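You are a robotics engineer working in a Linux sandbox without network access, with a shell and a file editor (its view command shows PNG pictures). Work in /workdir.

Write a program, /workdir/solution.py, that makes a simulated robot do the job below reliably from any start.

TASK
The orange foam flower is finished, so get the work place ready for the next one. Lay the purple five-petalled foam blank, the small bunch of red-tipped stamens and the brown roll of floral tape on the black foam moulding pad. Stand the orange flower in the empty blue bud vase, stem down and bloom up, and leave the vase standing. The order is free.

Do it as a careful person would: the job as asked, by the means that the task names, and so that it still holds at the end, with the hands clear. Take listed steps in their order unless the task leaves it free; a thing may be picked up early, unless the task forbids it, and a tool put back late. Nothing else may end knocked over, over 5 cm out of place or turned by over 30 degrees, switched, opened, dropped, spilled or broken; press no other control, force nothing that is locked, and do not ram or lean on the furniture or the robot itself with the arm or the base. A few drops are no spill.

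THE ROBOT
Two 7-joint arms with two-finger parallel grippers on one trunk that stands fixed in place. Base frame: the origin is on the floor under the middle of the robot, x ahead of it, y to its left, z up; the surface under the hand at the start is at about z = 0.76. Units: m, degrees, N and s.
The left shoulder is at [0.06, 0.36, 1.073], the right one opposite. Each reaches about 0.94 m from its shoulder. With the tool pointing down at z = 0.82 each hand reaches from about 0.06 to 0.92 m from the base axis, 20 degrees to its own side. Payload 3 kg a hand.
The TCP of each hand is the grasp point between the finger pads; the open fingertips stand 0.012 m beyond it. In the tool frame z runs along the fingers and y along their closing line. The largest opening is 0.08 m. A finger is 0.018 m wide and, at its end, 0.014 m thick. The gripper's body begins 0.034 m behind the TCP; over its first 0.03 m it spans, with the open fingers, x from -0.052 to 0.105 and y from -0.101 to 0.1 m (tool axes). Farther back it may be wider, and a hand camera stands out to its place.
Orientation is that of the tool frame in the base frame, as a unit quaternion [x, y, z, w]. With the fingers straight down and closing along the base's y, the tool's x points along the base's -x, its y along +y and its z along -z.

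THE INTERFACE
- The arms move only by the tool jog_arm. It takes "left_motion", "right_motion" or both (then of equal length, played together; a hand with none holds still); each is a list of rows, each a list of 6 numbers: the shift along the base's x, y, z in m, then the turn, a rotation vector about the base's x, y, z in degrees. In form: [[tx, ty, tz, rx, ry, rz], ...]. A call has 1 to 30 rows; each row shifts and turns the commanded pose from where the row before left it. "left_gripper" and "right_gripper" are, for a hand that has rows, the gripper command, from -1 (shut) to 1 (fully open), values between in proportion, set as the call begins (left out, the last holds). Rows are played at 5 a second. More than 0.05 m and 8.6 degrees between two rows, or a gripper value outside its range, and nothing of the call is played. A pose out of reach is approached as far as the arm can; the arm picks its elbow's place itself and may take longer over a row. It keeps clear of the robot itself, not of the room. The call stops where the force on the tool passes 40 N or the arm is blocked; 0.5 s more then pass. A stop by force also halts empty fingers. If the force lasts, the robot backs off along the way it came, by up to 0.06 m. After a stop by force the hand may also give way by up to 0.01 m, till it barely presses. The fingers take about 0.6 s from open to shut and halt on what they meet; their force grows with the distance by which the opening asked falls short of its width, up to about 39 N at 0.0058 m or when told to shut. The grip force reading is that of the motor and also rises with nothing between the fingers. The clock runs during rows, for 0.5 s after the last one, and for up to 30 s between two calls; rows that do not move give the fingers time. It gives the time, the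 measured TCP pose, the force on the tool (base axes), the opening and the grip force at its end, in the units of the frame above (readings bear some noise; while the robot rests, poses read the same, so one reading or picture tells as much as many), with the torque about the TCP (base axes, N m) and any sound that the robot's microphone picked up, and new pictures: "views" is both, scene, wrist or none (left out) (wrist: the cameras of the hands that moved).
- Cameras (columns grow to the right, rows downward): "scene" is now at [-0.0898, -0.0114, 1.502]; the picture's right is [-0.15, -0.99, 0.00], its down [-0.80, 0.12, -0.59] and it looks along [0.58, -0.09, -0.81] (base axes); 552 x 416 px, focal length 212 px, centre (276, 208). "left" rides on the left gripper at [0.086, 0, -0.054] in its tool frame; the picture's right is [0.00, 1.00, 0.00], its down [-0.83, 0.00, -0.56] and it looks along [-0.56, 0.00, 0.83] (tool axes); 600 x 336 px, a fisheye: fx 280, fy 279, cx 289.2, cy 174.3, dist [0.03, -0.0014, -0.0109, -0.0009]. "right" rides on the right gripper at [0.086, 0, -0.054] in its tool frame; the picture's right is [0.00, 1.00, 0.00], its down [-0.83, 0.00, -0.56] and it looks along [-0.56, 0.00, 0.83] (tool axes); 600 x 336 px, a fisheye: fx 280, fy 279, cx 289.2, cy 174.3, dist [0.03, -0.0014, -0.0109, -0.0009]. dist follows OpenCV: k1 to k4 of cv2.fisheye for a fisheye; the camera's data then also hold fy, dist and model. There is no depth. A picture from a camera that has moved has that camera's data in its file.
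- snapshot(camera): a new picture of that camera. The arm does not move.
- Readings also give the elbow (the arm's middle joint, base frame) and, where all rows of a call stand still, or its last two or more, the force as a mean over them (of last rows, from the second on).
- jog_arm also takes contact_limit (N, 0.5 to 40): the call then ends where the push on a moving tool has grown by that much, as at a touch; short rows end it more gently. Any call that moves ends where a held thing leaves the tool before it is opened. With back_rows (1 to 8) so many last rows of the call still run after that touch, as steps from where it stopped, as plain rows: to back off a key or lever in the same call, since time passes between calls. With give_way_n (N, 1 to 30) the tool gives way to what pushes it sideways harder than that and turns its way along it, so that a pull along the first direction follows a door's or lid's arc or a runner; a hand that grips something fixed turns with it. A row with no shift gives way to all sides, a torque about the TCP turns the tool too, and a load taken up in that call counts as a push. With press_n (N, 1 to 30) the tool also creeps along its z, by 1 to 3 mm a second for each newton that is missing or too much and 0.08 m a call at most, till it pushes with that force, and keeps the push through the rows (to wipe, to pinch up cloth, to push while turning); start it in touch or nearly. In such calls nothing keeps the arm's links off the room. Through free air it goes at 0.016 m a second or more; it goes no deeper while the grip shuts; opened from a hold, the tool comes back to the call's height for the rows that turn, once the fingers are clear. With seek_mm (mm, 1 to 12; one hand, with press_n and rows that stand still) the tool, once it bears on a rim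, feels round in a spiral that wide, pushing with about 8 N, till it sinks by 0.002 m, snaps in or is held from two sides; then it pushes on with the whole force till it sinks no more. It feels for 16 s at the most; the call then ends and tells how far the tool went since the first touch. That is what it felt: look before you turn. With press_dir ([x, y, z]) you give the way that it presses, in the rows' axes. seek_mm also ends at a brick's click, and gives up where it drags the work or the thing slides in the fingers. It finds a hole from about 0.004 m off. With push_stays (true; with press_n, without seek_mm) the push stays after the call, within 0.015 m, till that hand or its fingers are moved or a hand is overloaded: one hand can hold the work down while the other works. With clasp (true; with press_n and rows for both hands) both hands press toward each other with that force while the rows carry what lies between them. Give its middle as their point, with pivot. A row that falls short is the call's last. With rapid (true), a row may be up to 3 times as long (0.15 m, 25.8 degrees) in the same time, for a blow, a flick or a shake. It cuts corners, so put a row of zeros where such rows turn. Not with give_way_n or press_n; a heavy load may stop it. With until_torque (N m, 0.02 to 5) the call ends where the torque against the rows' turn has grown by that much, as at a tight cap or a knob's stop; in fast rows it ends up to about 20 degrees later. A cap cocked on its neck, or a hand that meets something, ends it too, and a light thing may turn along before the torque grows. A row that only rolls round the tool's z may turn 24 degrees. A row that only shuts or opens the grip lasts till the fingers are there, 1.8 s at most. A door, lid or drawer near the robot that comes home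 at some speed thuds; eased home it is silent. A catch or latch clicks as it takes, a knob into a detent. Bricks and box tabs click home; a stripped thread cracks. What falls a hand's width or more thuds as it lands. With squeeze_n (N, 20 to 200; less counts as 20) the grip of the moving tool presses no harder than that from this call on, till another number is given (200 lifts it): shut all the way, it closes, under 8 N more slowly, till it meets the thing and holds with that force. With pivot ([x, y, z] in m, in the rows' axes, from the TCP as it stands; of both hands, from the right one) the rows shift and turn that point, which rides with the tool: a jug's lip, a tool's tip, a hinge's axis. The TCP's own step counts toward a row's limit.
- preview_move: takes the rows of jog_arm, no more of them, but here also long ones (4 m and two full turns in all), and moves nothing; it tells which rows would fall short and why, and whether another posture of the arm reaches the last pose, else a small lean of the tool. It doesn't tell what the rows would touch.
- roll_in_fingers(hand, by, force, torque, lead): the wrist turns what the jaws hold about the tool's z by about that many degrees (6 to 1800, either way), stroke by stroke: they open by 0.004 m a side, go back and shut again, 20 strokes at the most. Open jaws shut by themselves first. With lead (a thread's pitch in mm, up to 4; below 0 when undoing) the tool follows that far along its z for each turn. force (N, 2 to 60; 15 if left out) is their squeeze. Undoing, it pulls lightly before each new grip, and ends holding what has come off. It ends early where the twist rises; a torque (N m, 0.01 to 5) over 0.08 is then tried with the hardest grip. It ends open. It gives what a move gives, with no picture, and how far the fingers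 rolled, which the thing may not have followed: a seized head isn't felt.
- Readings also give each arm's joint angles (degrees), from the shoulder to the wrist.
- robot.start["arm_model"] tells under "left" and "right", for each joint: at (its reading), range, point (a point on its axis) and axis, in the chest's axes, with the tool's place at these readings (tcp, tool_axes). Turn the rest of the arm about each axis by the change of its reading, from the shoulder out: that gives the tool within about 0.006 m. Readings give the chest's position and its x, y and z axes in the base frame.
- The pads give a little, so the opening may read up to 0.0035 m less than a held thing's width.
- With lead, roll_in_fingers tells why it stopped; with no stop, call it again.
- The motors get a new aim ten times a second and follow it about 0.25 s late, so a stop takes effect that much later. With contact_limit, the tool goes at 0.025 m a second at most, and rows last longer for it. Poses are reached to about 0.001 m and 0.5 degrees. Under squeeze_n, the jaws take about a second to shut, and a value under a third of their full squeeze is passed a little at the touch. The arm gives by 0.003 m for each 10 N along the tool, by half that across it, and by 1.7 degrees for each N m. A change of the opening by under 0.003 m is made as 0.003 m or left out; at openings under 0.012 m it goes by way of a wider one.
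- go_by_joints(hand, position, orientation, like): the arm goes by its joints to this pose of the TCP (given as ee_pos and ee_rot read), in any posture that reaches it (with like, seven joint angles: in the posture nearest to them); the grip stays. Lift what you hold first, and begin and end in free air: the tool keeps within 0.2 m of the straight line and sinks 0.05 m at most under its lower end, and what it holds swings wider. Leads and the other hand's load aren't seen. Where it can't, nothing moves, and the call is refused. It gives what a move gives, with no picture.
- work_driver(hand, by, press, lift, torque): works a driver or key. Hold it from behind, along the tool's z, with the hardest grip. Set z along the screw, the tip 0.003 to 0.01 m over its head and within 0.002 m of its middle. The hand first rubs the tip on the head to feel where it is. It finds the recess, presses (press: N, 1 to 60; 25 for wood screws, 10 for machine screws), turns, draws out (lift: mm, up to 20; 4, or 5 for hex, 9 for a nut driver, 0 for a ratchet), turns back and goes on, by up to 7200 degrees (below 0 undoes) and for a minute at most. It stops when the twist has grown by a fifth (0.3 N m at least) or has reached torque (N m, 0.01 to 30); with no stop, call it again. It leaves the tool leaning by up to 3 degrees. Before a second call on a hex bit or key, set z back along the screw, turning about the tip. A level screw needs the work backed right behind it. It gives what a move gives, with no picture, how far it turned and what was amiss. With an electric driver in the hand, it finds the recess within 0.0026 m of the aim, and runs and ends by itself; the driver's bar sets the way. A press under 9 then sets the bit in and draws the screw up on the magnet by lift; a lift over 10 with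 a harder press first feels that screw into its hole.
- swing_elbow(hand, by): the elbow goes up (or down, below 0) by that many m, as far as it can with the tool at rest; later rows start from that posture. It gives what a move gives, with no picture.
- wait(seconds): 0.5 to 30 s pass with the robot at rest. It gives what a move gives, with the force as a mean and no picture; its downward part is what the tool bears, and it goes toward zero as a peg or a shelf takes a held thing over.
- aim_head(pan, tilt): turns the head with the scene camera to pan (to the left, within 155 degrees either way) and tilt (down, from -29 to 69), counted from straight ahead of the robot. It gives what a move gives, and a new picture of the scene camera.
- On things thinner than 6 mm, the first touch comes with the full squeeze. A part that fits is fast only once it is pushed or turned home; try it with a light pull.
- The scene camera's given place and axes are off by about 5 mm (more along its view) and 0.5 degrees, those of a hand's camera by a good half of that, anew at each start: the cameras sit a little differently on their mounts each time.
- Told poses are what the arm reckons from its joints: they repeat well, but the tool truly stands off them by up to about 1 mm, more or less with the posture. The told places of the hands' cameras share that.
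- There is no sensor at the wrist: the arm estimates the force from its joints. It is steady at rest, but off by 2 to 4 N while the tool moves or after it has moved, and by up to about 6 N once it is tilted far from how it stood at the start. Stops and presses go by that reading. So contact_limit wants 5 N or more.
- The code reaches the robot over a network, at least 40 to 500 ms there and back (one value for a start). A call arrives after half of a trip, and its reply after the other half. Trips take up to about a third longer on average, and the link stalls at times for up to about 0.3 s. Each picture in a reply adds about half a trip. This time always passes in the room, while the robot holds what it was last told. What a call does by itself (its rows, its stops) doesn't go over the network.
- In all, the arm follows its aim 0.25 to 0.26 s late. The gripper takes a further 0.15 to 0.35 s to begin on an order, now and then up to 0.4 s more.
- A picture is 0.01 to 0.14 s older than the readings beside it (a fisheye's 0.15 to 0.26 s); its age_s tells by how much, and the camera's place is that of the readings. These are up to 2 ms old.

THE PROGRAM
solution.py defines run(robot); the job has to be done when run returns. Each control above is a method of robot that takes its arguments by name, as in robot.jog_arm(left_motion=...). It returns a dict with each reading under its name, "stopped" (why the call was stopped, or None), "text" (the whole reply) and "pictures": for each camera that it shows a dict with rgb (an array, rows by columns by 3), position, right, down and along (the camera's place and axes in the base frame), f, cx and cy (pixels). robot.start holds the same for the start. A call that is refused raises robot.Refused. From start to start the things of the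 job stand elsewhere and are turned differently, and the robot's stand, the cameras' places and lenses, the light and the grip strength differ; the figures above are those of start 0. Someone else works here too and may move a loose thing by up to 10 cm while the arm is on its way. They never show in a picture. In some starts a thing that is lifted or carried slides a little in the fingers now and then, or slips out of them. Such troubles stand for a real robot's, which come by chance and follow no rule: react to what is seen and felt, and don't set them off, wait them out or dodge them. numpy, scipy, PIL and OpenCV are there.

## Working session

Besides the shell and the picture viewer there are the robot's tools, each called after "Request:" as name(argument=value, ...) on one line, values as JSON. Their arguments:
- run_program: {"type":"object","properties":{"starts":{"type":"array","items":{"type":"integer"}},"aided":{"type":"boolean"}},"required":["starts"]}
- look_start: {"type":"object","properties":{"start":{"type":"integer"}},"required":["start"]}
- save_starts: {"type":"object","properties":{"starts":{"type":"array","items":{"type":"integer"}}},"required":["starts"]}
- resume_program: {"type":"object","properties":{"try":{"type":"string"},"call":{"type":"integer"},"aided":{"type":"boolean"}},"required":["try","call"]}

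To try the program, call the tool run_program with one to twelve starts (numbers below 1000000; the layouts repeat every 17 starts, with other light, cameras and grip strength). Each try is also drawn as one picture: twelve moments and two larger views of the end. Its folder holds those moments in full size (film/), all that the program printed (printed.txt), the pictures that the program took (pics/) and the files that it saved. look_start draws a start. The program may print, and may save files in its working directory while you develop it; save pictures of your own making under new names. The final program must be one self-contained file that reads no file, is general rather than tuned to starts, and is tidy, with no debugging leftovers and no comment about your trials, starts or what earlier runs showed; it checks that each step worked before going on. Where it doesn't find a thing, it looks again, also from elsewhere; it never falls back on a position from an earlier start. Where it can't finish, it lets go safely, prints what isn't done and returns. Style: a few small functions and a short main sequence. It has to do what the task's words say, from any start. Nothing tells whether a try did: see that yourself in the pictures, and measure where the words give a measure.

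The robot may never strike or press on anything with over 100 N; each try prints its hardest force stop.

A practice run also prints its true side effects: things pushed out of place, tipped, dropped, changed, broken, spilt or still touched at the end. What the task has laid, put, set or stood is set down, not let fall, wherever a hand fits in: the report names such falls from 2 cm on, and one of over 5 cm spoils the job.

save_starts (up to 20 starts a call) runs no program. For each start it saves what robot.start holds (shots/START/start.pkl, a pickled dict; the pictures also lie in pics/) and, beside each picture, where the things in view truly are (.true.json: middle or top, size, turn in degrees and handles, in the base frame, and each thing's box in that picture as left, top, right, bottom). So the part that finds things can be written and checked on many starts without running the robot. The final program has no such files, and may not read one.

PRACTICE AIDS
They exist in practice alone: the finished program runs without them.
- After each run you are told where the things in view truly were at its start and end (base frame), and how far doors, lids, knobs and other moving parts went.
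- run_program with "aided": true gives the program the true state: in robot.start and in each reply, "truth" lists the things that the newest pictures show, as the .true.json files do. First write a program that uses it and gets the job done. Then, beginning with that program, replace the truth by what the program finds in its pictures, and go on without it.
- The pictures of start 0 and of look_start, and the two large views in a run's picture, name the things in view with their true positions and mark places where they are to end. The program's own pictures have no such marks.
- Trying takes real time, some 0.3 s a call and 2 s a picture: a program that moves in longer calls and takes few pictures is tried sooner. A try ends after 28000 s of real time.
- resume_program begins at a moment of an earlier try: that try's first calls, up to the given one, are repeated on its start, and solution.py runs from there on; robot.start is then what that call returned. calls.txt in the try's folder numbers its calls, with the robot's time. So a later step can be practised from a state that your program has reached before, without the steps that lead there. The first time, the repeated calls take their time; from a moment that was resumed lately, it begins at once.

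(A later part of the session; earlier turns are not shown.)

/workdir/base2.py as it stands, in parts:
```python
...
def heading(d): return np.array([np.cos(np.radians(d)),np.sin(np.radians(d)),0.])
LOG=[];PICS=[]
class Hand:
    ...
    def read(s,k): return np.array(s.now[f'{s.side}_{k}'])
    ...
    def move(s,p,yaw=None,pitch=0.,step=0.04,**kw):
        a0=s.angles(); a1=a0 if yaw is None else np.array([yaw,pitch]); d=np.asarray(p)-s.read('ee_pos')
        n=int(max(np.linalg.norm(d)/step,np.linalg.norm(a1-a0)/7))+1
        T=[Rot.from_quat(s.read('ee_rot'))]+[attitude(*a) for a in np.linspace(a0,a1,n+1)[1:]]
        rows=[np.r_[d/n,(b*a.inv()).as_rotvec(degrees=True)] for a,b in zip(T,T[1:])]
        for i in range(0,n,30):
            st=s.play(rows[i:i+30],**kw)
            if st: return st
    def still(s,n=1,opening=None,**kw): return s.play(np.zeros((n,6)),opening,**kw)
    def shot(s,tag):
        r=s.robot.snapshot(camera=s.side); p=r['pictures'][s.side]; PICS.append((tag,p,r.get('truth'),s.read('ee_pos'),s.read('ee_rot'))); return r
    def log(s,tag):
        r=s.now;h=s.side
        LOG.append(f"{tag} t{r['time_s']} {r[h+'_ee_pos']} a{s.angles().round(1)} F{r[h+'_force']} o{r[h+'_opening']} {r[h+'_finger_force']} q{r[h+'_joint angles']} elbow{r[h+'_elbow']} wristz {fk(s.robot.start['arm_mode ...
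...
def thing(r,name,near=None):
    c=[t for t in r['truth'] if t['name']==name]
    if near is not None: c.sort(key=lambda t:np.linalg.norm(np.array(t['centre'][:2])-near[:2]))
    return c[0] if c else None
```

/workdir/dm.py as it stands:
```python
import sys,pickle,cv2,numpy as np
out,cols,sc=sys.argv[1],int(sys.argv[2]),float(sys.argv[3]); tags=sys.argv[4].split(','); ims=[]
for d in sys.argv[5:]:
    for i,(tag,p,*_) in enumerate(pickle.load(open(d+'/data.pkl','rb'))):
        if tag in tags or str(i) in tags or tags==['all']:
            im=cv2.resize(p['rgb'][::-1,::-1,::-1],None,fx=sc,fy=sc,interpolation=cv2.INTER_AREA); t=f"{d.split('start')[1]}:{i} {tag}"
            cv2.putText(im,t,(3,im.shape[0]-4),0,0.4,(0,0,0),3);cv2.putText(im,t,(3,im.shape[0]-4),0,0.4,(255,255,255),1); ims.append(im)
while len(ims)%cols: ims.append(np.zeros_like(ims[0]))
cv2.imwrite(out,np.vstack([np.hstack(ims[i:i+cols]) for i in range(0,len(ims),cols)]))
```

View /workdir/v/m.png

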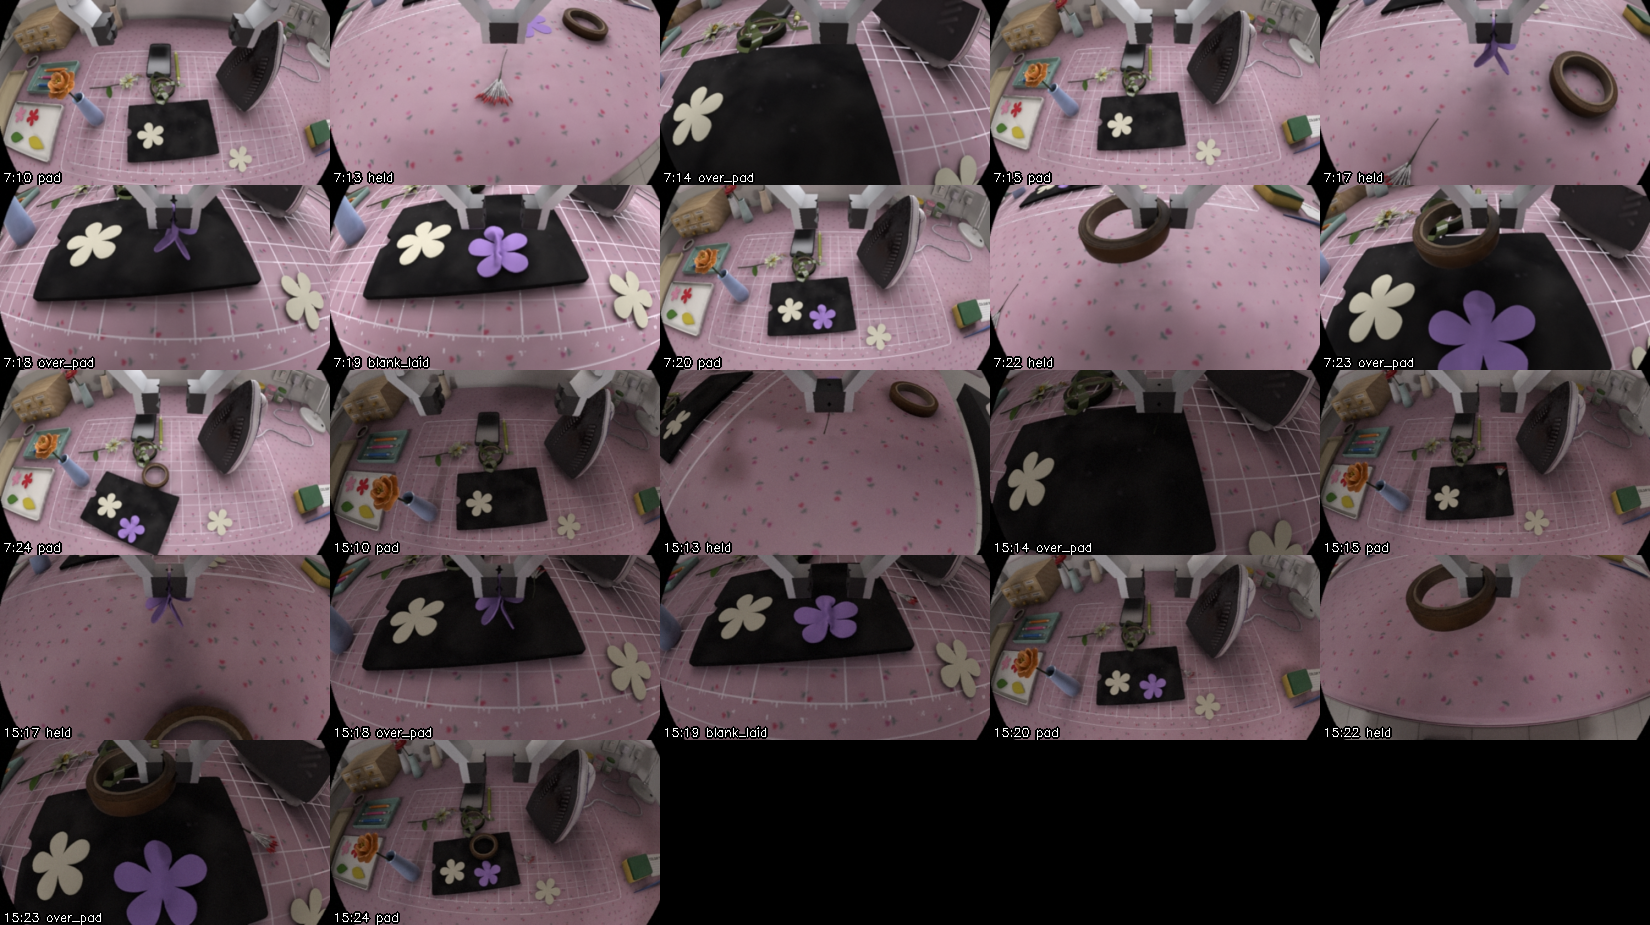

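```bash
cd /workdir; grep -v "^{\|^None" runs/006_start2/log.txt | sed 's/ F\[.*q\[/ q[/' | sed -n '4,30p' | cut -c1-170; tail -12 runs/006_start7/calls.txt; ls runs/006_start7/film; python3 - <<'E'
import pickle
for s in (7,15):
    for i,(tag,p,tr,pos,rot) in enumerate(pickle.load(open(f'/workdir/runs/006_start{s}/data.pkl','rb'))):
        for t in tr or []:
            if t['name']=='moulding pad' and i>13: print(s,i,tag,t['centre'],t['corners'][0],t['top_z'])
E
```

```text
obs t27.8 [0.6639, 0.1074, 1.0646] a[75.4 24.8] q[41.1, 30.2, -7.8, 82.9, 26.0, 50.6, -54.2] elbow[0.2398, -0.2171, 1.3051] wristz 1.232
obs t30.0 [0.5549, 0.1927, 1.0649] a[29.8 25.2] q[73.6, 26.1, -28.2, 95.1, 4.8, 37.8, 17.4] elbow[0.1549, -0.1751, 1.3249] wristz 1.217
in t36.4 [0.7092, 0.2806, 0.8938] a[-79.7  81.9] q[-67.8, 86.2, 72.5, 106.2, 6.7, 41.6, -107.7] elbow[0.253, 0.624, 1.0691] wristz 0.950
back t39.3 [0.6967, 0.3498, 0.9036] a[-79.8  81.9] q[-74.3, 84.2, 72.3, 105.4, 6.3, 49.3, -107.5] elbow[0.221, 0.6441, 1.0799] wristz 0.959
park t44.8 [0.4208, 0.4204, 1.0606] a[0.  0.3] q[-152.5, 38.8, 145.8, 150.7, -23.1, 64.4, 9.8] elbow[-0.047, 0.4679, 1.362] wristz 1.267
padlook t52.9 [0.6778, 0.0478, 1.0394] a[ 0.  -0.1] q[58.2, 45.0, -40.3, 65.6, 27.3, 78.8, 21.4] elbow[0.246, -0.16, 1.2521] wristz 1.247
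touch t62.2 [0.4626, -0.3481, 0.7723] a[29.2  0.2] q[131.7, -26.2, -141.6, 148.6, -58.2, 18.7, 14.6] elbow[0.2301, -0.473, 1.328] wristz 0.979
pinch t64.3 [0.4631, -0.3489, 0.7727] a[29.2  0.3] q[131.6, -26.3, -141.5, 148.5, -58.2, 18.7, 14.5] elbow[0.2299, -0.474, 1.3281] wristz 0.979
lifted t65.3 [0.463, -0.3491, 0.8081] a[29.2  0.3] q[121.9, -20.1, -129.8, 151.8, -46.8, 21.1, 5.9] elbow[0.197, -0.4612, 1.3521] wristz 1.014
overpad t71.5 [0.714, -0.0225, 0.8107] a[-0.3  0. ] q[163.8, -95.2, -91.2, 72.5, -94.7, 87.5, 56.8] elbow[0.385, -0.3689, 1.0431] wristz 1.018
padtouch t74.0 [0.7192, -0.0256, 0.8025] a[-0.8  0.1] q[163.8, -95.4, -92.0, 71.6, -94.5, 86.1, 56.5] elbow[0.385, -0.369, 1.0399] wristz 1.010
touch t86.0 [0.5005, -0.051, 0.7738] a[0.1 0. ] q[141.6, -84.2, -104.3, 121.2, -92.4, 74.5, 82.2] elbow[0.358, -0.494, 1.0852] wristz 0.980
pinch t93.3 [0.5004, -0.0501, 0.774] a[0.2 0.2] q[141.7, -83.9, -104.4, 121.2, -92.4, 74.4, 82.3] elbow[0.3581, -0.493, 1.0861] wristz 0.981
lifted t94.3 [0.4999, -0.0502, 0.8075] a[0.1 0.1] q[140.8, -81.6, -100.9, 122.4, -88.8, 76.3, 82.1] elbow[0.3549, -0.4961, 1.1029] wristz 1.015
overpad t97.5 [0.6746, 0.0129, 0.81] a[0.1 0.3] q[163.6, -98.6, -88.2, 79.1, -98.9, 89.7, 62.4] elbow[0.3829, -0.369, 1.028] wristz 1.017
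padtouch t100.4 [0.6755, 0.0105, 0.7933] a[-0.5  0.5] q[163.7, -98.8, -90.1, 78.5, -99.1, 88.2, 62.8] elbow[0.3828, -0.368, 1.0251] wristz 1.000
smooth t107.7 [0.6752, 0.0117, 0.7904] a[-0.3  0.3] q[163.7, -98.5, -90.7, 78.5, -98.5, 87.2, 62.7] elbow[0.383, -0.3692, 1.0249] wristz 0.998
tape t119.2 [0.4183, -0.0422, 0.7747] a[-0.3  0.1] q[139.9, -84.5, -104.1, 132.3, -95.5, 76.1, 92.5] elbow[0.3529, -0.503, 1.0841] wristz 0.982
lifted t120.2 [0.4183, -0.0423, 0.81] a[-0.3  0.1] q[138.5, -83.3, -99.6, 133.7, -91.8, 78.6, 92.2] elbow[0.35, -0.5079, 1.096] wristz 1.017
overpad t123.4 [0.68, 0.0083, 0.8108] a[0.2 0. ] q[163.7, -98.6, -87.9, 78.0, -98.8, 90.1, 61.4] elbow[0.3831, -0.3689, 1.029] wristz 1.018
padtouch t125.4 [0.6831, 0.0062, 0.809] a[-0.2 -0. ] q[163.8, -95.8, -91.1, 77.4, -95.3, 87.4, 61.6] elbow[0.3851, -0.3691, 1.0389] wristz 1.016
83 138.2 s jog_arm
84 139.5 s jog_arm
85 139.9 s snapshot
86 141.9 s jog_arm
87 144.0 s jog_arm
88 144.3 s snapshot
89 145.7 s jog_arm
90 147.3 s jog_arm
91 148.9 s jog_arm
92 150.2 s jog_arm
93 153.1 s jog_arm
94 153.5 s snapshot
00_0s.png
01_13s.png
02_31s.png
03_46s.png
04_60s.png
05_72s.png
06_89s.png
07_100s.png
08_111s.png
09_124s.png
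10_146s.png
11_154s.png
7 14 over_pad [0.807, -0.103, 0.766] [0.883, -0.194, 0.766] 0.768
7 15 pad [0.807, -0.104, 0.766] [0.883, -0.194, 0.766] 0.768
7 16 blank [0.807, -0.104, 0.766] [0.883, -0.194, 0.766] 0.768
7 17 held [0.807, -0.104, 0.766] [0.883, -0.194, 0.766] 0.768
7 18 over_pad [0.807, -0.104, 0.766] [0.883, -0.194, 0.766] 0.768
7 19 blank_laid [0.807, -0.104, 0.766] [0.883, -0.194, 0.766] 0.768
7 20 pad [0.807, -0.104, 0.766] [0.884, -0.194, 0.766] 0.768
7 21 tape [0.807, -0.104, 0.766] [0.884, -0.194, 0.766] 0.768
7 22 held [0.807, -0.104, 0.766] [0.884, -0.194, 0.766] 0.768
7 23 over_pad [0.807, -0.104, 0.766] [0.884, -0.194, 0.766] 0.768
7 24 pad [0.76, -0.055, 0.766] [0.854, 0.014, 0.766] 0.768
15 14 over_pad [0.657, -0.103, 0.766] [0.733, -0.194, 0.766] 0.768
15 15 pad [0.657, -0.103, 0.766] [0.733, -0.193, 0.766] 0.768
15 16 blank [0.657, -0.103, 0.766] [0.733, -0.193, 0.766] 0.768
15 17 held [0.657, -0.103, 0.766] [0.733, -0.193, 0.766] 0.768
15 18 over_pad [0.657, -0.103, 0.766] [0.733, -0.193, 0.766] 0.768
15 19 blank_laid [0.657, -0.103, 0.766] [0.733, -0.194, 0.766] 0.771
15 20 pad [0.657, -0.103, 0.766] [0.734, -0.193, 0.766] 0.77
15 21 tape [0.657, -0.103, 0.766] [0.734, -0.193, 0.766] 0.77
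15 22 held [0.657, -0.103, 0.766] [0.734, -0.193, 0.766] 0.77
15 23 over_pad [0.657, -0.103, 0.766] [0.734, -0.193, 0.766] 0.77
15 24 pad [0.65, -0.09, 0.766] [0.733, -0.174, 0.766] 0.768
```

```bash
cd /workdir; grep "foam flower blank" runs/006_start7/log.txt runs/006_start15/log.txt | sed "s/'corners.*'top_z/top/;s/'own.*//" | cut -c1-150; cat > exp.py <<'E'
def run(robot):
    try: go(robot)
    finally:
        pickle.dump(PICS,open('data.pkl','wb')); open('log.txt','w').write('\n'.join(LOG)+'\n')
def go(robot):
    R=Hand(robot,'right'); s0=robot.start
    pad=np.array(thing(s0,'moulding pad')['centre']); s=thing(s0,'stamen bunch',pad-[.3,.2,0]); c=np.array(s['centre'])
    R.move(R.read('ee_pos')*[1,1,0]+[0,0,1.06]); 
    R.now=robot.go_by_joints(hand='right',position=[0.45,-0.3,1.0],orientation=[0,1,0,0],like=[8,-25,0,145,0,60,8]); R.log('home')
    for off in (0.0,0.005,0.009,0.013,0.017,0.024):
      for flip in (0,1):
        c=np.array(s['centre']); a=s['yaw']+90; p=c+off*heading(a)
        yaw=(a+180*flip+100)%360-100
        if yaw>215: continue
        R.move([p[0],p[1],0.80],yaw,opening=0.025 if off<0.015 else 0.04); R.move([p[0],p[1],0.78]); R.move([p[0],p[1],0.765],contact_limit=5,step=0.003); z=R.read('ee_pos')[2]
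        R.still(4,0,press_n=4)
        R.move([p[0],p[1],0.81],step=0.02); R.move([p[0]+0.03,p[1],0.81]); r=R.shot(f'held{off}'); s=thing(r,'stamen bunch',c)
        LOG.append(f"{off} {flip} z{z} o{R.read('opening')} {R.read('finger_force')} {s['centre']} dyaw {(s['yaw']+90-a+180)%360-180} tilt {s['tilt']}")
        if s['centre'][2]>0.78:
            R.move([p[0],p[1],0.79]); R.move([p[0],p[1],z+0.0015],step=0.01); R.still(3,0.025 if off<0.015 else 0.04); R.move([p[0],p[1],0.81]); r=R.shot('after'); s=thing(r,'stamen bunch',c)
            LOG[-1]+=f" -> d{np.array(s['centre'])-c} dyaw {(s['yaw']+90-a+180)%360-180} tilt {s['tilt']}"
E
cat base2.py exp.py > solution.py
```

```text
runs/006_start7/log.txt:{'name': 'foam flower blank', 'centre': [0.792, -0.061, 0.769], top': 0.769, 
runs/006_start7/log.txt:{'name': 'foam flower blank', 'centre': [0.776, -0.134, 0.771], top': 0.776, 
runs/006_start7/log.txt:{'name': 'foam flower blank', 'centre': [0.777, -0.134, 0.772], top': 0.779, 
runs/006_start7/log.txt:{'name': 'foam flower blank', 'centre': [0.716, -0.069, 0.772], top': 0.779, 
runs/006_start15/log.txt:{'name': 'foam flower blank', 'centre': [0.635, -0.058, 0.769], top': 0.769, 
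runs/006_start15/log.txt:{'name': 'foam flower blank', 'centre': [0.626, -0.137, 0.772], top': 0.777, 
runs/006_start15/log.txt:{'name': 'foam flower blank', 'centre': [0.626, -0.138, 0.772], top': 0.781, 
runs/006_start15/log.txt:{'name': 'foam flower blank', 'centre': [0.622, -0.126, 0.772], top': 0.78, 
```

Request:
run_program(starts=[7,12], aided=true)

```text
start 7: the program ran to its end; ended at 196 s after 111 calls; force stops 1, the hardest at 40 N; side effects: stamens red on the floor; stamens red was dropped, not set down; picture: runs/007_start7/film.png
truly, at the start (base frame, m): floral tape roll middle [0.587, -0.28, 0.766], turned 35.0 degrees; moulding pad middle [0.807, -0.103, 0.766]; foam flower blank middle [0.6, -0.2, 0.76], its own corners [[0.576, -0.219, 0.76], [0.61, -0.228, 0.76], [0.63, -0.195, 0.76], [0.601, -0.171, 0.76]], 100% lying open; stamen bunch middle [0.529, -0.15, 0.763], turned 76.0 degrees; foam flower middle [0.628, 0.073, 0.775], turned -90.0 degrees; blue bud vase top [0.827, 0.078, 0.768], turned -180.0 degrees; foam leaf middle [0.736, 0.26, 0.764], its own corners [[0.725, 0.284, 0.764], [0.721, 0.242, 0.764], [0.742, 0.238, 0.764], [0.755, 0.277, 0.764]], 100% lying open; foam leaf middle [0.735, 0.362, 0.764], its own corners [[0.717, 0.38, 0.764], [0.727, 0.34, 0.764], [0.748, 0.343, 0.764], [0.747, 0.385, 0.764]], 100% lying open; blank tray middle [0.775, 0.31, 0.767], turned -90.0 degrees; foam flower blank middle [0.811, 0.31, 0.764], its own corners [[0.781, 0.306, 0.764], [0.805, 0.281, 0.764], [0.839, 0.299, 0.764], [0.827, 0.334, 0.764]], 100% lying open; foam flower blank middle [0.811, 0.384, 0.764], its own corners [[0.783, 0.396, 0.764], [0.791, 0.362, 0.764], [0.83, 0.36, 0.764], [0.837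, 0.397, 0.764]], 100% lying open; foam flower blank middle [0.733, -0.255, 0.763], its own corners [[0.702, -0.256, 0.763], [0.724, -0.283, 0.763], [0.76, -0.269, 0.763], [0.752, -0.233, 0.763]], 100% lying open; bud vase middle [0.827, 0.078, 0.812], turned -180.0 degrees; ball tool middle [0.923, 0.29, 0.77], turned 90.0 degrees; iron middle [0.936, -0.336, 0.858], turned -63.0 degrees; sponge middle [0.755, -0.535, 0.776]
truly, at the end (base frame, m): floral tape roll middle [0.587, -0.28, 0.766], turned 35.0 degrees; moulding pad middle [0.807, -0.103, 0.766]; foam flower blank middle [0.6, -0.2, 0.76], its own corners [[0.576, -0.219, 0.76], [0.61, -0.228, 0.76], [0.63, -0.195, 0.76], [0.601, -0.171, 0.76]], 100% lying open; stamen bunch middle [0.4, -0.148, 0.0], turned -149.0 degrees; foam flower middle [0.628, 0.073, 0.775], turned -90.0 degrees; blue bud vase top [0.827, 0.078, 0.768], turned -180.0 degrees; foam leaf middle [0.736, 0.26, 0.764], its own corners [[0.725, 0.284, 0.764], [0.721, 0.242, 0.764], [0.742, 0.238, 0.764], [0.755, 0.277, 0.764]], 100% lying open; foam leaf middle [0.735, 0.362, 0.764], its own corners [[0.717, 0.38, 0.764], [0.727, 0.34, 0.764], [0.748, 0.343, 0.764], [0.747, 0.385, 0.764]], 100% lying open; blank tray middle [0.775, 0.31, 0.767], turned -90.0 degrees; foam flower blank middle [0.733, -0.255, 0.763], its own corners [[0.702, -0.256, 0.763], [0.724, -0.283, 0.763], [0.76, -0.269, 0.763], [0.752, -0.233, 0.763]], 100% lying open; foam flower blank middle [0.811, 0.31, 0.764], its own corners [[0.781, 0.306, 0.764], [0.805, 0.281, 0.764], [0.839, 0.299, 0.764], [0.827, 0.334, 0.764]], 100% lying open; foam flower blank middle [0.811, 0.384, 0.764], its own corners [[0.783, 0.396, 0.764], [0.791, 0.362, 0.764], [0.83,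 0.36, 0.764], [0.837, 0.397, 0.764]], 100% lying open; foam flower blank middle [0.791, -0.06, 0.769], its own corners [[0.764, -0.048, 0.769], [0.772, -0.082, 0.769], [0.81, -0.084, 0.769], [0.818, -0.047, 0.769]], 100% lying open; bud vase middle [0.827, 0.078, 0.812], turned -180.0 degrees; ball tool middle [0.923, 0.29, 0.77], turned 90.0 degrees; ball tool middle [0.955, 0.29, 0.77], turned 90.0 degrees

start 12: the program ran to its end; ended at 193 s after 141 calls; force stops 2, the hardest at 40 N; side effects: none; picture: runs/007_start12/film.png
truly, at the start (base frame, m): floral tape roll middle [0.437, 0.067, 0.766], turned 69.0 degrees; moulding pad middle [0.757, -0.003, 0.766]; foam flower blank middle [0.55, -0.1, 0.76], its own corners [[0.526, -0.119, 0.76], [0.56, -0.128, 0.76], [0.58, -0.095, 0.76], [0.551, -0.071, 0.76]], 100% lying open; stamen bunch middle [0.513, -0.363, 0.763], turned 81.0 degrees; foam flower middle [0.578, 0.173, 0.775], turned -90.0 degrees; blue bud vase top [0.72, 0.151, 0.768], turned 168.0 degrees; foam flower blank middle [0.683, -0.155, 0.763], its own corners [[0.652, -0.156, 0.763], [0.674, -0.183, 0.763], [0.71, -0.169, 0.763], [0.702, -0.133, 0.763]], 100% lying open; foam leaf middle [0.686, 0.36, 0.764], its own corners [[0.675, 0.383, 0.764], [0.671, 0.342, 0.764], [0.692, 0.337, 0.764], [0.705, 0.377, 0.764]], 100% lying open; foam flower blank middle [0.741, 0.04, 0.769], its own corners [[0.714, 0.052, 0.769], [0.722, 0.018, 0.769], [0.76, 0.016, 0.769], [0.768, 0.052, 0.769]], 100% lying open; iron middle [0.886, -0.236, 0.858], turned -63.0 degrees; bud vase middle [0.72, 0.151, 0.812], turned 168.0 degrees; foam leaf middle [0.685, 0.462, 0.764], its own corners [[0.667, 0.48, 0.764], [0.677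, 0.44, 0.764], [0.698, 0.442, 0.764], [0.697, 0.484, 0.764]], 100% lying open; blank tray middle [0.725, 0.41, 0.767], turned -90.0 degrees; cutting mat middle [0.825, -0.05, 0.761], turned -90.0 degrees; foam flower blank middle [0.761, 0.41, 0.764], its own corners [[0.731, 0.406, 0.764], [0.756, 0.381, 0.764], [0.789, 0.399, 0.764], [0.777, 0.434, 0.764]], 100% lying open; loose tape end middle [0.867, 0.018, 0.773], its own corners [[0.885, -0.038, 0.763], [0.898, 0.004, 0.774], [0.898, 0.005, 0.763], [0.875, -0.041, 0.763]], 93% lying open
truly, at the end (base frame, m): floral tape roll middle [0.437, 0.067, 0.766], turned 69.0 degrees; moulding pad middle [0.757, -0.003, 0.766]; foam flower blank middle [0.55, -0.1, 0.76], its own corners [[0.526, -0.119, 0.76], [0.56, -0.128, 0.76], [0.58, -0.095, 0.76], [0.551, -0.071, 0.76]], 100% lying open; stamen bunch middle [0.475, -0.302, 0.76], turned -110.0 degrees; foam flower middle [0.578, 0.173, 0.775], turned -90.0 degrees; blue bud vase top [0.72, 0.151, 0.768], turned 168.0 degrees; sponge middle [0.705, -0.435, 0.776]; foam flower blank middle [0.683, -0.155, 0.763], its own corners [[0.652, -0.156, 0.763], [0.674, -0.183, 0.763], [0.71, -0.169, 0.763], [0.702, -0.133, 0.763]], 100% lying open; art brush middle [0.645, -0.52, 0.765], turned -88.0 degrees; index card middle [0.705, -0.575, 0.761], turned -93.0 degrees; foam leaf middle [0.686, 0.36, 0.764], its own corners [[0.675, 0.383, 0.764], [0.671, 0.342, 0.764], [0.692, 0.337, 0.764], [0.705, 0.377, 0.764]], 100% lying open; bud vase middle [0.72, 0.151, 0.812], turned 168.0 degrees; foam leaf middle [0.685, 0.462, 0.764], its own corners [[0.667, 0.48, 0.764], [0.677, 0.44, 0.764], [0.698, 0.442, 0.764], [0.697, 0.484, 0.764]], 100% lying open; blank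 tray middle [0.725, 0.41, 0.767], turned -90.0 degrees; iron middle [0.886, -0.236, 0.858], turned -63.0 degrees; foam flower blank middle [0.761, 0.41, 0.764], its own corners [[0.731, 0.406, 0.764], [0.756, 0.381, 0.764], [0.789, 0.399, 0.764], [0.777, 0.434, 0.764]], 100% lying open
```

```bash
cd /workdir; cat runs/007_start7/log.txt runs/007_start12/log.txt | cut -c1-190;  python3 dm.py v/m.png 4 0.6 held0.005,held0.009,held0.013,held0.024 runs/007_start7
```

```text
home t2.6 [0.45, -0.3002, 1.0001] a[-0.1  0.1] F[-0.3, -1.5, 0.6] o0.0801 0.1 q[1.1, -21.4, 7.7, 152.3, 3.7, 48.9, 5.9] elbow[0.0208, -0.3501, 1.3968] wristz 1.207
STOP stopped in row 1 (right hand): the force on the tool passed its limit at 40 N (the readings are from after the stop); the commanded pose is now the measured one
0.0 0 z0.7723 o0.0 28.5 [0.526, -0.148, 0.763] dyaw -4.0 tilt 2
0.0 1 z0.7722 o0.0 30.0 [0.541, -0.144, 0.804] dyaw 1.0 tilt 4 -> d[-0.02  -0.009  0.041] dyaw 2.0 tilt 4
0.005 0 z0.7765 o0.0 28.5 [0.505, -0.158, 0.763] dyaw 25.0 tilt 2
0.005 1 z0.7722 o0.0 29.5 [0.496, -0.16, 0.763] dyaw -1.0 tilt 2
0.009 0 z0.7722 o0.0 35.8 [0.511, -0.163, 0.803] dyaw -6.0 tilt 10 -> d[-0.017  0.001  0.   ] dyaw -23.0 tilt 2
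0.009 1 z0.7722 o0.0 36.0 [0.497, -0.156, 0.801] dyaw -5.0 tilt 3 -> d[-0.013  0.005  0.   ] dyaw -13.0 tilt 2
0.013 0 z0.7724 o0.0 36.9 [0.478, -0.144, 0.8] dyaw -3.0 tilt 3 -> d[-0.018  0.01   0.   ] dyaw -3.0 tilt 2
0.013 1 z0.7723 o0.0 36.3 [0.464, -0.137, 0.8] dyaw -2.0 tilt 8 -> d[-0.048 -0.004 -0.763] dyaw 152.0 tilt 176
0.017 0 z0.7722 o0.0 28.4 [0.4, -0.148, 0.0] dyaw 0.0 tilt 176
0.017 1 z0.7722 o0.0 28.4 [0.4, -0.148, 0.0] dyaw 0.0 tilt 176
0.024 0 z0.7723 o0.0 28.7 [0.4, -0.148, 0.0] dyaw 0.0 tilt 176
0.024 1 z0.7722 o0.0 28.9 [0.4, -0.148, 0.0] dyaw 0.0 tilt 176
home t3.1 [0.4499, -0.3004, 1.0001] a[0.1 0.1] F[-0.6, 1.0, -1.3] o0.0799 0.0 q[1.5, -21.4, 7.2, 152.3, 3.8, 48.8, 5.6] elbow[0.021, -0.351, 1.3969] wristz 1.207
0.0 0 z0.7722 o0.0004 24.8 [0.537, -0.363, 0.802] dyaw -4.0 tilt 4 -> d[-0.005  0.     0.   ] dyaw -3.0 tilt 2
0.0 1 z0.7723 o0.0004 24.2 [0.534, -0.363, 0.801] dyaw -3.0 tilt 3 -> d[-0.004  0.001  0.   ] dyaw -3.0 tilt 2
0.005 0 z0.7726 o0.0004 24.3 [0.522, -0.359, 0.8] dyaw -3.0 tilt 2 -> d[-0.012  0.003  0.   ] dyaw -3.0 tilt 2
0.005 1 z0.7726 o0.0002 23.1 [0.512, -0.355, 0.801] dyaw 2.0 tilt 15 -> d[-0.01   0.002  0.   ] dyaw 1.0 tilt 2
0.009 0 z0.7724 o0.0022 24.9 [0.503, -0.356, 0.801] dyaw -1.0 tilt 13 -> d[-0.009  0.003  0.   ] dyaw 0.0 tilt 2
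0.009 1 z0.7725 o0.0004 23.9 [0.491, -0.352, 0.798] dyaw 178.0 tilt 112 -> d[-0.011  0.002 -0.003] dyaw -178.0 tilt 176
0.013 0 z0.7723 o0.0 22.3 [0.492, -0.352, 0.798] dyaw 2.0 tilt 176 -> d[0.004 0.012 0.   ] dyaw 0.0 tilt 176
0.013 1 z0.7724 o0.0 23.1 [0.497, -0.34, 0.799] dyaw 2.0 tilt 176 -> d[0.003 0.012 0.   ] dyaw 1.0 tilt 176
0.017 0 z0.7724 o0.0 23.7 [0.499, -0.326, 0.798] dyaw -3.0 tilt 176 -> d[0.002 0.011 0.   ] dyaw -2.0 tilt 176
0.017 1 z0.7724 o0.0 24.0 [0.502, -0.316, 0.798] dyaw -2.0 tilt 177 -> d[0.003 0.014 0.   ] dyaw -2.0 tilt 176
STOP stopped in row 1 (right hand): the force on the tool passed its limit at 40 N (the readings are from after the stop); the commanded pose is now the measured one
STOP stopped in row 1 (right hand): the force on the tool passed its limit at 40 N (the readings are from after the stop); the commanded pose is now the measured one
0.024 0 z0.7724 o0.0274 0.0 [0.474, -0.304, 0.76] dyaw 0.0 tilt 176
0.024 1 z0.7724 o0.0 22.6 [0.505, -0.302, 0.799] dyaw -3.0 tilt 175 -> d[0.001 0.002 0.   ] dyaw -2.0 tilt 176
```

View /workdir/v/m.png

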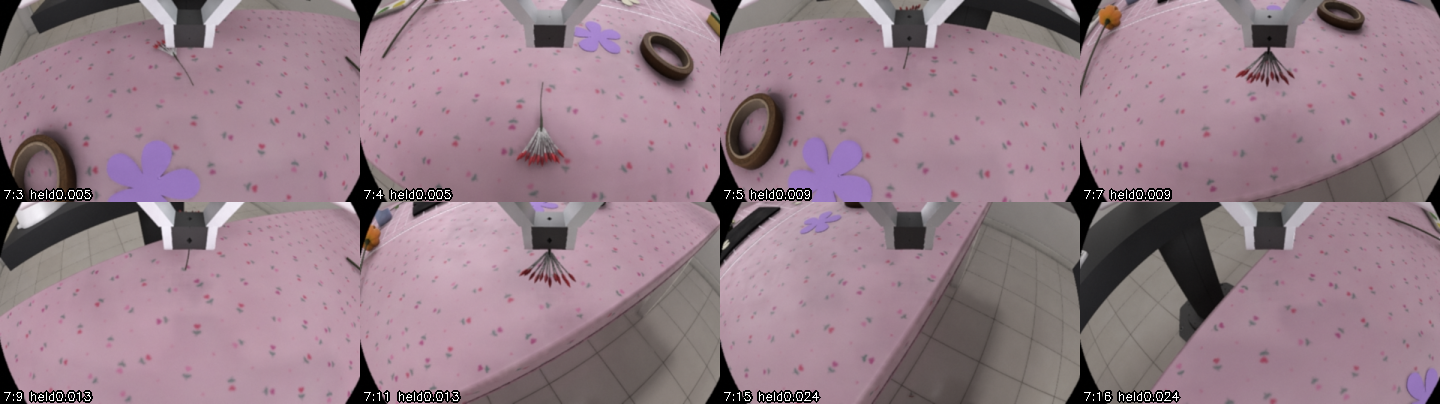

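```bash
cd /workdir; cat > exp.py <<'E'
def run(robot):
    try: go(robot)
    finally:
        open('log.txt','w').write('\n'.join(LOG)+'\n')
def go(robot):
    R=Hand(robot,'right'); s0=robot.start
    pad=np.array(thing(s0,'moulding pad')['centre']); s=thing(s0,'stamen bunch',pad-[.3,.2,0]); c=np.array(s['centre'])
    R.move(R.read('ee_pos')*[1,1,0]+[0,0,1.06]); 
    R.now=robot.go_by_joints(hand='right',position=[0.45,-0.3,1.0],orientation=[0,1,0,0],like=[8,-25,0,145,0,60,8])
    home=pad+[-0.23,-0.25,0]; rng=np.random.default_rng(1)
    V={'ask.6':(0.0006,dict(squeeze_n=200)),'ask1.2':(0.0012,dict(squeeze_n=200)),'sq20':(0,dict(squeeze_n=20)),'press+sq20':(0,dict(squeeze_n=20,press_n=3)),'full':(0,dict(squeeze_n=200))}
    for name,(o,kw) in V.items():
      for k in range(5):
        off=0.008+rng.uniform(-.003,.003)
        c=np.array(s['centre']); a=s['yaw']+90; p=c+off*heading(a)+rng.uniform(-.003,.003)*heading(a+90)
        yaw=(a+80)%180-80+rng.uniform(-4,4)
        R.move([p[0],p[1],0.80],yaw,opening=0.025); R.move([p[0],p[1],0.78]); R.move([p[0],p[1],0.765],contact_limit=5,step=0.003); z=R.read('ee_pos')[2]
        R.still(4 if 'press_n' in kw else 1,o,**kw); z2=R.read('ee_pos')[2]; F=R.read('force')
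        R.move([p[0],p[1],0.81],step=0.02); R.move([home[0],home[1],0.81],0); r=R.shot('held'); s=thing(r,'stamen bunch',home)
        LOG.append(f"{name} {off:.3f} z{z} {z2} Fz{F[2]} o{R.read('opening')} {R.read('finger_force')} up {s['centre'][2]} tilt {s['tilt']}")
        if s['centre'][2]>0.78:
            c=np.array(s['centre']); y=s['yaw']
            R.move([home[0],home[1],0.785]); R.move([home[0],home[1],0.7745],step=0.01); R.still(3,0.012); R.move([home[0],home[1],0.81]); r=R.shot('after'); s=thing(r,'stamen bunch',c)
            LOG[-1]+=f" -> d{(np.array(s['centre'])-c)[:2]} z{s['centre'][2]} dyaw {(s['yaw']-y+180)%360-180} tilt {s['tilt']}"
E
cat base2.py exp.py > solution.py
```

```text
(no output)
```

Request:
run_program(starts=[15,7], aided=true)

```text
start 15: the program ran to its end; ended at 306 s after 277 calls; force stops 7, the hardest at 40 N; side effects: none; picture: runs/008_start15/film.png
truly, at the start (base frame, m): floral tape roll middle [0.348, -0.216, 0.766], turned -30.0 degrees; moulding pad middle [0.657, -0.103, 0.766]; foam flower blank middle [0.45, -0.2, 0.76], its own corners [[0.426, -0.219, 0.76], [0.46, -0.228, 0.76], [0.48, -0.195, 0.76], [0.451, -0.171, 0.76]], 100% lying open; stamen bunch middle [0.419, -0.108, 0.763], turned -158.0 degrees; foam flower middle [0.478, 0.073, 0.775], turned -90.0 degrees; blue bud vase top [0.613, 0.055, 0.768], turned -154.0 degrees; iron middle [0.786, -0.336, 0.858], turned -63.0 degrees; foam flower blank middle [0.583, -0.255, 0.763], its own corners [[0.552, -0.256, 0.763], [0.574, -0.283, 0.763], [0.61, -0.269, 0.763], [0.602, -0.233, 0.763]], 100% lying open; sponge middle [0.605, -0.535, 0.776]; foam leaf middle [0.586, 0.26, 0.764], its own corners [[0.575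, 0.283, 0.764], [0.571, 0.242, 0.764], [0.592, 0.237, 0.764], [0.605, 0.277, 0.764]], 100% lying open; bud vase middle [0.613, 0.055, 0.812], turned -154.0 degrees; blank tray middle [0.625, 0.31, 0.767], turned -90.0 degrees; foam leaf middle [0.585, 0.362, 0.764], its own corners [[0.567, 0.38, 0.764], [0.577, 0.34, 0.764], [0.598, 0.343, 0.764], [0.597, 0.384, 0.764]], 100% lying open; cutting mat middle [0.725, -0.15, 0.761], turned -90.0 degrees; foam flower blank middle [0.661, 0.31, 0.764], its own corners [[0.631, 0.306, 0.764], [0.655, 0.281, 0.764], [0.689, 0.299, 0.764], [0.677, 0.334, 0.764]], 100% lying open; foam flower blank middle [0.661, 0.384, 0.764], its own corners [[0.633, 0.396, 0.764], [0.641, 0.362, 0.764], [0.68, 0.36, 0.764], [0.687, 0.396, 0.764]], 100% lying open
truly, at the end (base frame, m): floral tape roll middle [0.348, -0.216, 0.766], turned -30.0 degrees; moulding pad middle [0.657, -0.103, 0.766]; foam flower blank middle [0.45, -0.2, 0.76], its own corners [[0.426, -0.219, 0.76], [0.46, -0.228, 0.76], [0.48, -0.195, 0.76], [0.451, -0.171, 0.76]], 100% lying open; stamen bunch middle [0.432, -0.353, 0.763], turned -97.0 degrees; foam flower middle [0.478, 0.073, 0.775], turned -90.0 degrees; blue bud vase top [0.613, 0.055, 0.768], turned -154.0 degrees; foam flower blank middle [0.583, -0.255, 0.763], its own corners [[0.552, -0.256, 0.763], [0.574, -0.283, 0.763], [0.61, -0.269, 0.763], [0.602, -0.233, 0.763]], 100% lying open; sponge middle [0.605, -0.535, 0.776]; art brush middle [0.545, -0.62, 0.765], turned -88.0 degrees; foam leaf middle [0.586, 0.26, 0.764], its own corners [[0.575, 0.283, 0.764], [0.571, 0.242, 0.764], [0.592, 0.237, 0.764], [0.605, 0.277, 0.764]], 100% lying open; iron middle [0.786, -0.336, 0.858], turned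 -63.0 degrees; bud vase middle [0.613, 0.055, 0.812], turned -154.0 degrees; blank tray middle [0.625, 0.31, 0.767], turned -90.0 degrees; foam leaf middle [0.585, 0.362, 0.764], its own corners [[0.567, 0.38, 0.764], [0.577, 0.34, 0.764], [0.598, 0.343, 0.764], [0.597, 0.384, 0.764]], 100% lying open; cutting mat middle [0.725, -0.15, 0.761], turned -90.0 degrees; foam flower blank middle [0.641, -0.06, 0.769], its own corners [[0.614, -0.048, 0.769], [0.622, -0.082, 0.769], [0.66, -0.084, 0.769], [0.668, -0.048, 0.769]], 100% lying open

start 7: the program ran to its end; ended at 363 s after 282 calls; force stops 3, the hardest at 40 N; side effects: none; picture: runs/008_start7/film.png
truly, at the start (base frame, m): floral tape roll middle [0.587, -0.28, 0.766], turned 35.0 degrees; moulding pad middle [0.807, -0.103, 0.766]; foam flower blank middle [0.6, -0.2, 0.76], its own corners [[0.576, -0.219, 0.76], [0.61, -0.228, 0.76], [0.63, -0.195, 0.76], [0.601, -0.171, 0.76]], 100% lying open; stamen bunch middle [0.529, -0.15, 0.763], turned 76.0 degrees; foam flower middle [0.628, 0.073, 0.775], turned -90.0 degrees; blue bud vase top [0.827, 0.078, 0.768], turned -180.0 degrees; foam leaf middle [0.736, 0.26, 0.764], its own corners [[0.725, 0.284, 0.764], [0.721, 0.242, 0.764], [0.742, 0.238, 0.764], [0.755, 0.277, 0.764]], 100% lying open; foam leaf middle [0.735, 0.362, 0.764], its own corners [[0.717, 0.38, 0.764], [0.727, 0.34, 0.764], [0.748, 0.343, 0.764], [0.747, 0.385, 0.764]], 100% lying open; blank tray middle [0.775, 0.31, 0.767], turned -90.0 degrees; foam flower blank middle [0.811, 0.31, 0.764], its own corners [[0.781, 0.306, 0.764], [0.805, 0.281, 0.764], [0.839, 0.299, 0.764], [0.827, 0.334, 0.764]], 100% lying open; foam flower blank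 middle [0.811, 0.384, 0.764], its own corners [[0.783, 0.396, 0.764], [0.791, 0.362, 0.764], [0.83, 0.36, 0.764], [0.837, 0.397, 0.764]], 100% lying open; foam flower blank middle [0.733, -0.255, 0.763], its own corners [[0.702, -0.256, 0.763], [0.724, -0.283, 0.763], [0.76, -0.269, 0.763], [0.752, -0.233, 0.763]], 100% lying open; bud vase middle [0.827, 0.078, 0.812], turned -180.0 degrees; ball tool middle [0.923, 0.29, 0.77], turned 90.0 degrees; iron middle [0.936, -0.336, 0.858], turned -63.0 degrees; sponge middle [0.755, -0.535, 0.776]
truly, at the end (base frame, m): floral tape roll middle [0.587, -0.28, 0.766], turned 35.0 degrees; moulding pad middle [0.807, -0.103, 0.766]; foam flower blank middle [0.6, -0.2, 0.76], its own corners [[0.576, -0.219, 0.76], [0.61, -0.228, 0.76], [0.63, -0.195, 0.76], [0.601, -0.171, 0.76]], 100% lying open; stamen bunch middle [0.565, -0.347, 0.76], turned -89.0 degrees; foam flower middle [0.628, 0.073, 0.775], turned -90.0 degrees; blue bud vase top [0.827, 0.078, 0.768], turned -180.0 degrees; foam flower blank middle [0.733, -0.255, 0.763], its own corners [[0.702, -0.256, 0.763], [0.724, -0.283, 0.763], [0.76, -0.269, 0.763], [0.752, -0.233, 0.763]], 100% lying open; sponge middle [0.755, -0.535, 0.776]; foam leaf middle [0.736, 0.26, 0.764], its own corners [[0.725, 0.284, 0.764], [0.721, 0.242, 0.764], [0.742, 0.238, 0.764], [0.755, 0.277, 0.764]], 100% lying open; foam leaf middle [0.735, 0.362, 0.764], its own corners [[0.717, 0.38, 0.764], [0.727, 0.34, 0.764], [0.748, 0.343, 0.764], [0.747, 0.385, 0.764]], 100% lying open; blank tray middle [0.775, 0.31, 0.767], turned -90.0 degrees; art brush middle [0.695, -0.62, 0.765], turned -88.0 degrees; foam flower blank middle [0.811, 0.31, 0.764], its own corners [[0.781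, 0.306, 0.764], [0.805, 0.281, 0.764], [0.839, 0.299, 0.764], [0.827, 0.334, 0.764]], 100% lying open; foam flower blank middle [0.811, 0.384, 0.764], its own corners [[0.783, 0.396, 0.764], [0.791, 0.362, 0.764], [0.83, 0.36, 0.764], [0.837, 0.397, 0.764]], 100% lying open; iron middle [0.936, -0.336, 0.858], turned -63.0 degrees; cutting mat middle [0.875, -0.15, 0.761], turned -90.0 degrees
```

```bash
cd /workdir; cat runs/008_start15/log.txt runs/008_start7/log.txt | cut -c1-150
```

```text
ask.6 0.008 z0.7723 0.7724 Fz-0.2 o0.002 41.9 up 0.801 tilt 3 -> d[ 0.    -0.004] z0.8 dyaw 3.0 tilt 4
ask.6 0.011 z0.7723 0.7723 Fz0.0 o0.002 42.2 up 0.801 tilt 2 -> d[ 0.001 -0.001] z0.763 dyaw 4.0 tilt 2
ask.6 0.010 z0.7725 0.7726 Fz0.8 o0.0 40.3 up 0.801 tilt 3 -> d[-0.001 -0.001] z0.763 dyaw -1.0 tilt 2
ask.6 0.005 z0.7725 0.7725 Fz1.2 o0.0 38.2 up 0.803 tilt 2 -> d[0.    0.005] z0.763 dyaw 3.0 tilt 2
ask.6 0.007 z0.7725 0.7732 Fz2.4 o0.002 41.8 up 0.802 tilt 21 -> d[-0.001 -0.005] z0.801 dyaw 2.0 tilt 21
ask1.2 0.008 z0.7724 0.7727 Fz1.5 o0.002 41.8 up 0.802 tilt 18 -> d[ 0.002 -0.001] z0.763 dyaw 5.0 tilt 2
ask1.2 0.006 z0.7725 0.7725 Fz-0.6 o0.002 42.6 up 0.802 tilt 2 -> d[ 0.001 -0.002] z0.763 dyaw -3.0 tilt 2
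ask1.2 0.007 z0.7724 0.7724 Fz0.5 o0.0 38.8 up 0.803 tilt 3 -> d[0.001 0.002] z0.763 dyaw 0.0 tilt 2
ask1.2 0.011 z0.7722 0.7722 Fz0.9 o0.0 42.7 up 0.804 tilt 5 -> d[ 0.002 -0.003] z0.763 dyaw -17.0 tilt 2
ask1.2 0.007 z0.7722 0.7722 Fz1.0 o0.002 42.1 up 0.802 tilt 4 -> d[ 0.001 -0.001] z0.763 dyaw 3.0 tilt 2
sq20 0.008 z0.7724 0.7725 Fz0.5 o0.0 40.6 up 0.8 tilt 2 -> d[ 0.001 -0.001] z0.763 dyaw -8.0 tilt 2
sq20 0.010 z0.7724 0.7724 Fz-0.2 o0.0 41.8 up 0.802 tilt 5 -> d[0. 0.] z0.763 dyaw -1.0 tilt 2
STOP stopped in row 1 (right hand): the held thing left the tool; the commanded pose is now the measured one
sq20 0.005 z0.7725 0.7743 Fz1.0 o0.0 32.6 up 0.763 tilt 2
sq20 0.005 z0.7725 0.774 Fz4.1 o0.0 0.1 up 0.763 tilt 2
STOP stopped in row 1 (right hand): the force on the tool passed its limit at 40 N (the readings are from after the stop); the commanded pose is now t
sq20 0.009 z0.7723 0.7735 Fz2.1 o0.0 0.0 up 0.763 tilt 2
STOP stopped in row 1 (right hand): the held thing left the tool; the commanded pose is now the measured one
press+sq20 0.008 z0.7723 0.7725 Fz0.2 o0.0023 21.0 up 0.802 tilt 2 -> d[0.001 0.   ] z0.763 dyaw 3.0 tilt 2
press+sq20 0.006 z0.7726 0.7741 Fz4.8 o0.0 37.9 up 0.801 tilt 31 -> d[0.002 0.002] z0.763 dyaw -5.0 tilt 2
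press+sq20 0.010 z0.7725 0.7729 Fz2.7 o0.0007 0.1 up 0.763 tilt 2
press+sq20 0.006 z0.7723 0.7722 Fz2.7 o0.0007 16.9 up 0.801 tilt 2 -> d[0. 0.] z0.763 dyaw 0.0 tilt 2
press+sq20 0.010 z0.7725 0.7725 Fz3.3 o0.0 41.6 up 0.801 tilt 2 -> d[-0.001  0.   ] z0.763 dyaw 0.0 tilt 2
full 0.007 z0.7723 0.7723 Fz0.0 o0.0 40.5 up 0.803 tilt 6 -> d[-0.002 -0.001] z0.763 dyaw 23.0 tilt 2
full 0.009 z0.7724 0.7724 Fz-0.9 o0.0 40.5 up 0.801 tilt 3 -> d[-0.003 -0.001] z0.763 dyaw -2.0 tilt 2
full 0.006 z0.7725 0.7725 Fz0.0 o0.0 39.5 up 0.803 tilt 5 -> d[-0.001  0.002] z0.763 dyaw -1.0 tilt 2
full 0.011 z0.7723 0.7732 Fz1.9 o0.0 32.4 up 0.763 tilt 2
full 0.010 z0.7725 0.7724 Fz1.0 o0.0 41.1 up 0.801 tilt 3 -> d[-0.002  0.   ] z0.763 dyaw -2.0 tilt 2
ask.6 0.008 z0.7721 0.7721 Fz1.1 o0.0 37.1 up 0.801 tilt 3 -> d[0.001 0.001] z0.763 dyaw 1.0 tilt 2
ask.6 0.011 z0.7722 0.7723 Fz-0.6 o0.0 37.6 up 0.802 tilt 2 -> d[0. 0.] z0.763 dyaw 0.0 tilt 2
ask.6 0.010 z0.772 0.772 Fz2.8 o0.0 36.1 up 0.803 tilt 6 -> d[-0.004 -0.003] z0.763 dyaw 23.0 tilt 2
ask.6 0.005 z0.7722 0.7722 Fz2.2 o0.0 36.7 up 0.801 tilt 1 -> d[0. 0.] z0.763 dyaw 0.0 tilt 2
ask.6 0.007 z0.7723 0.7742 Fz4.6 o0.0 28.6 up 0.763 tilt 2
ask1.2 0.008 z0.7723 0.773 Fz1.4 o0.0 28.6 up 0.763 tilt 2
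ask1.2 0.006 z0.7722 0.7727 Fz1.1 o0.0 36.2 up 0.801 tilt 3 -> d[0. 0.] z0.763 dyaw 0.0 tilt 2
ask1.2 0.007 z0.7723 0.7723 Fz2.2 o0.0021 37.2 up 0.802 tilt 1 -> d[-0.002 -0.001] z0.763 dyaw 0.0 tilt 2
ask1.2 0.011 z0.7724 0.7724 Fz2.3 o0.0 36.2 up 0.801 tilt 3 -> d[0.001 0.   ] z0.763 dyaw 0.0 tilt 2
STOP stopped in row 2 (right hand): the held thing left the tool; the commanded pose is now the measured one
ask1.2 0.007 z0.7721 0.7725 Fz2.8 o0.0 28.4 up 0.763 tilt 2
STOP stopped in row 2 (right hand): the held thing left the tool; the commanded pose is now the measured one
sq20 0.008 z0.7722 0.7724 Fz2.7 o0.0 21.7 up 0.76 tilt 176
sq20 0.010 z0.772 0.7721 Fz0.8 o0.0 27.1 up 0.799 tilt 175 -> d[-0.001  0.004] z0.76 dyaw 0.0 tilt 176
sq20 0.005 z0.7722 0.7723 Fz0.1 o0.0 34.3 up 0.799 tilt 176 -> d[0. 0.] z0.76 dyaw 0.0 tilt 176
sq20 0.005 z0.7723 0.7723 Fz1.8 o0.0 32.5 up 0.799 tilt 176 -> d[0. 0.] z0.76 dyaw -1.0 tilt 176
sq20 0.009 z0.7723 0.7723 Fz1.1 o0.0 28.6 up 0.799 tilt 176 -> d[-0.001  0.005] z0.76 dyaw -2.0 tilt 176
press+sq20 0.008 z0.7721 0.7721 Fz3.3 o0.0 35.4 up 0.798 tilt 176 -> d[0.001 0.001] z0.76 dyaw 2.0 tilt 176
press+sq20 0.006 z0.7723 0.7723 Fz3.6 o0.0003 27.9 up 0.799 tilt 177 -> d[0. 0.] z0.76 dyaw -1.0 tilt 176
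press+sq20 0.010 z0.7723 0.7723 Fz2.6 o0.0003 6.8 up 0.799 tilt 175 -> d[-0.001  0.004] z0.76 dyaw 2.0 tilt 176
press+sq20 0.006 z0.7723 0.7723 Fz2.7 o0.0003 26.2 up 0.798 tilt 177 -> d[0. 0.] z0.76 dyaw 0.0 tilt 176
press+sq20 0.010 z0.7722 0.7722 Fz4.6 o0.0 23.8 up 0.8 tilt 177 -> d[-0.002  0.004] z0.76 dyaw -2.0 tilt 176
full 0.007 z0.7722 0.7722 Fz1.4 o0.0 37.2 up 0.799 tilt 176 -> d[-0.001  0.   ] z0.76 dyaw 0.0 tilt 176
full 0.009 z0.7722 0.7722 Fz3.5 o0.0 33.8 up 0.799 tilt 174 -> d[0.    0.004] z0.76 dyaw -1.0 tilt 176
full 0.006 z0.7721 0.7721 Fz2.6 o0.0 36.9 up 0.798 tilt 177 -> d[0.001 0.   ] z0.76 dyaw 0.0 tilt 176
full 0.011 z0.7723 0.7722 Fz1.3 o0.0 34.5 up 0.8 tilt 176 -> d[0.    0.006] z0.798 dyaw 0.0 tilt 176
full 0.010 z0.7722 0.7722 Fz2.5 o0.0 34.6 up 0.799 tilt 170 -> d[0.    0.005] z0.76 dyaw -1.0 tilt 176
```

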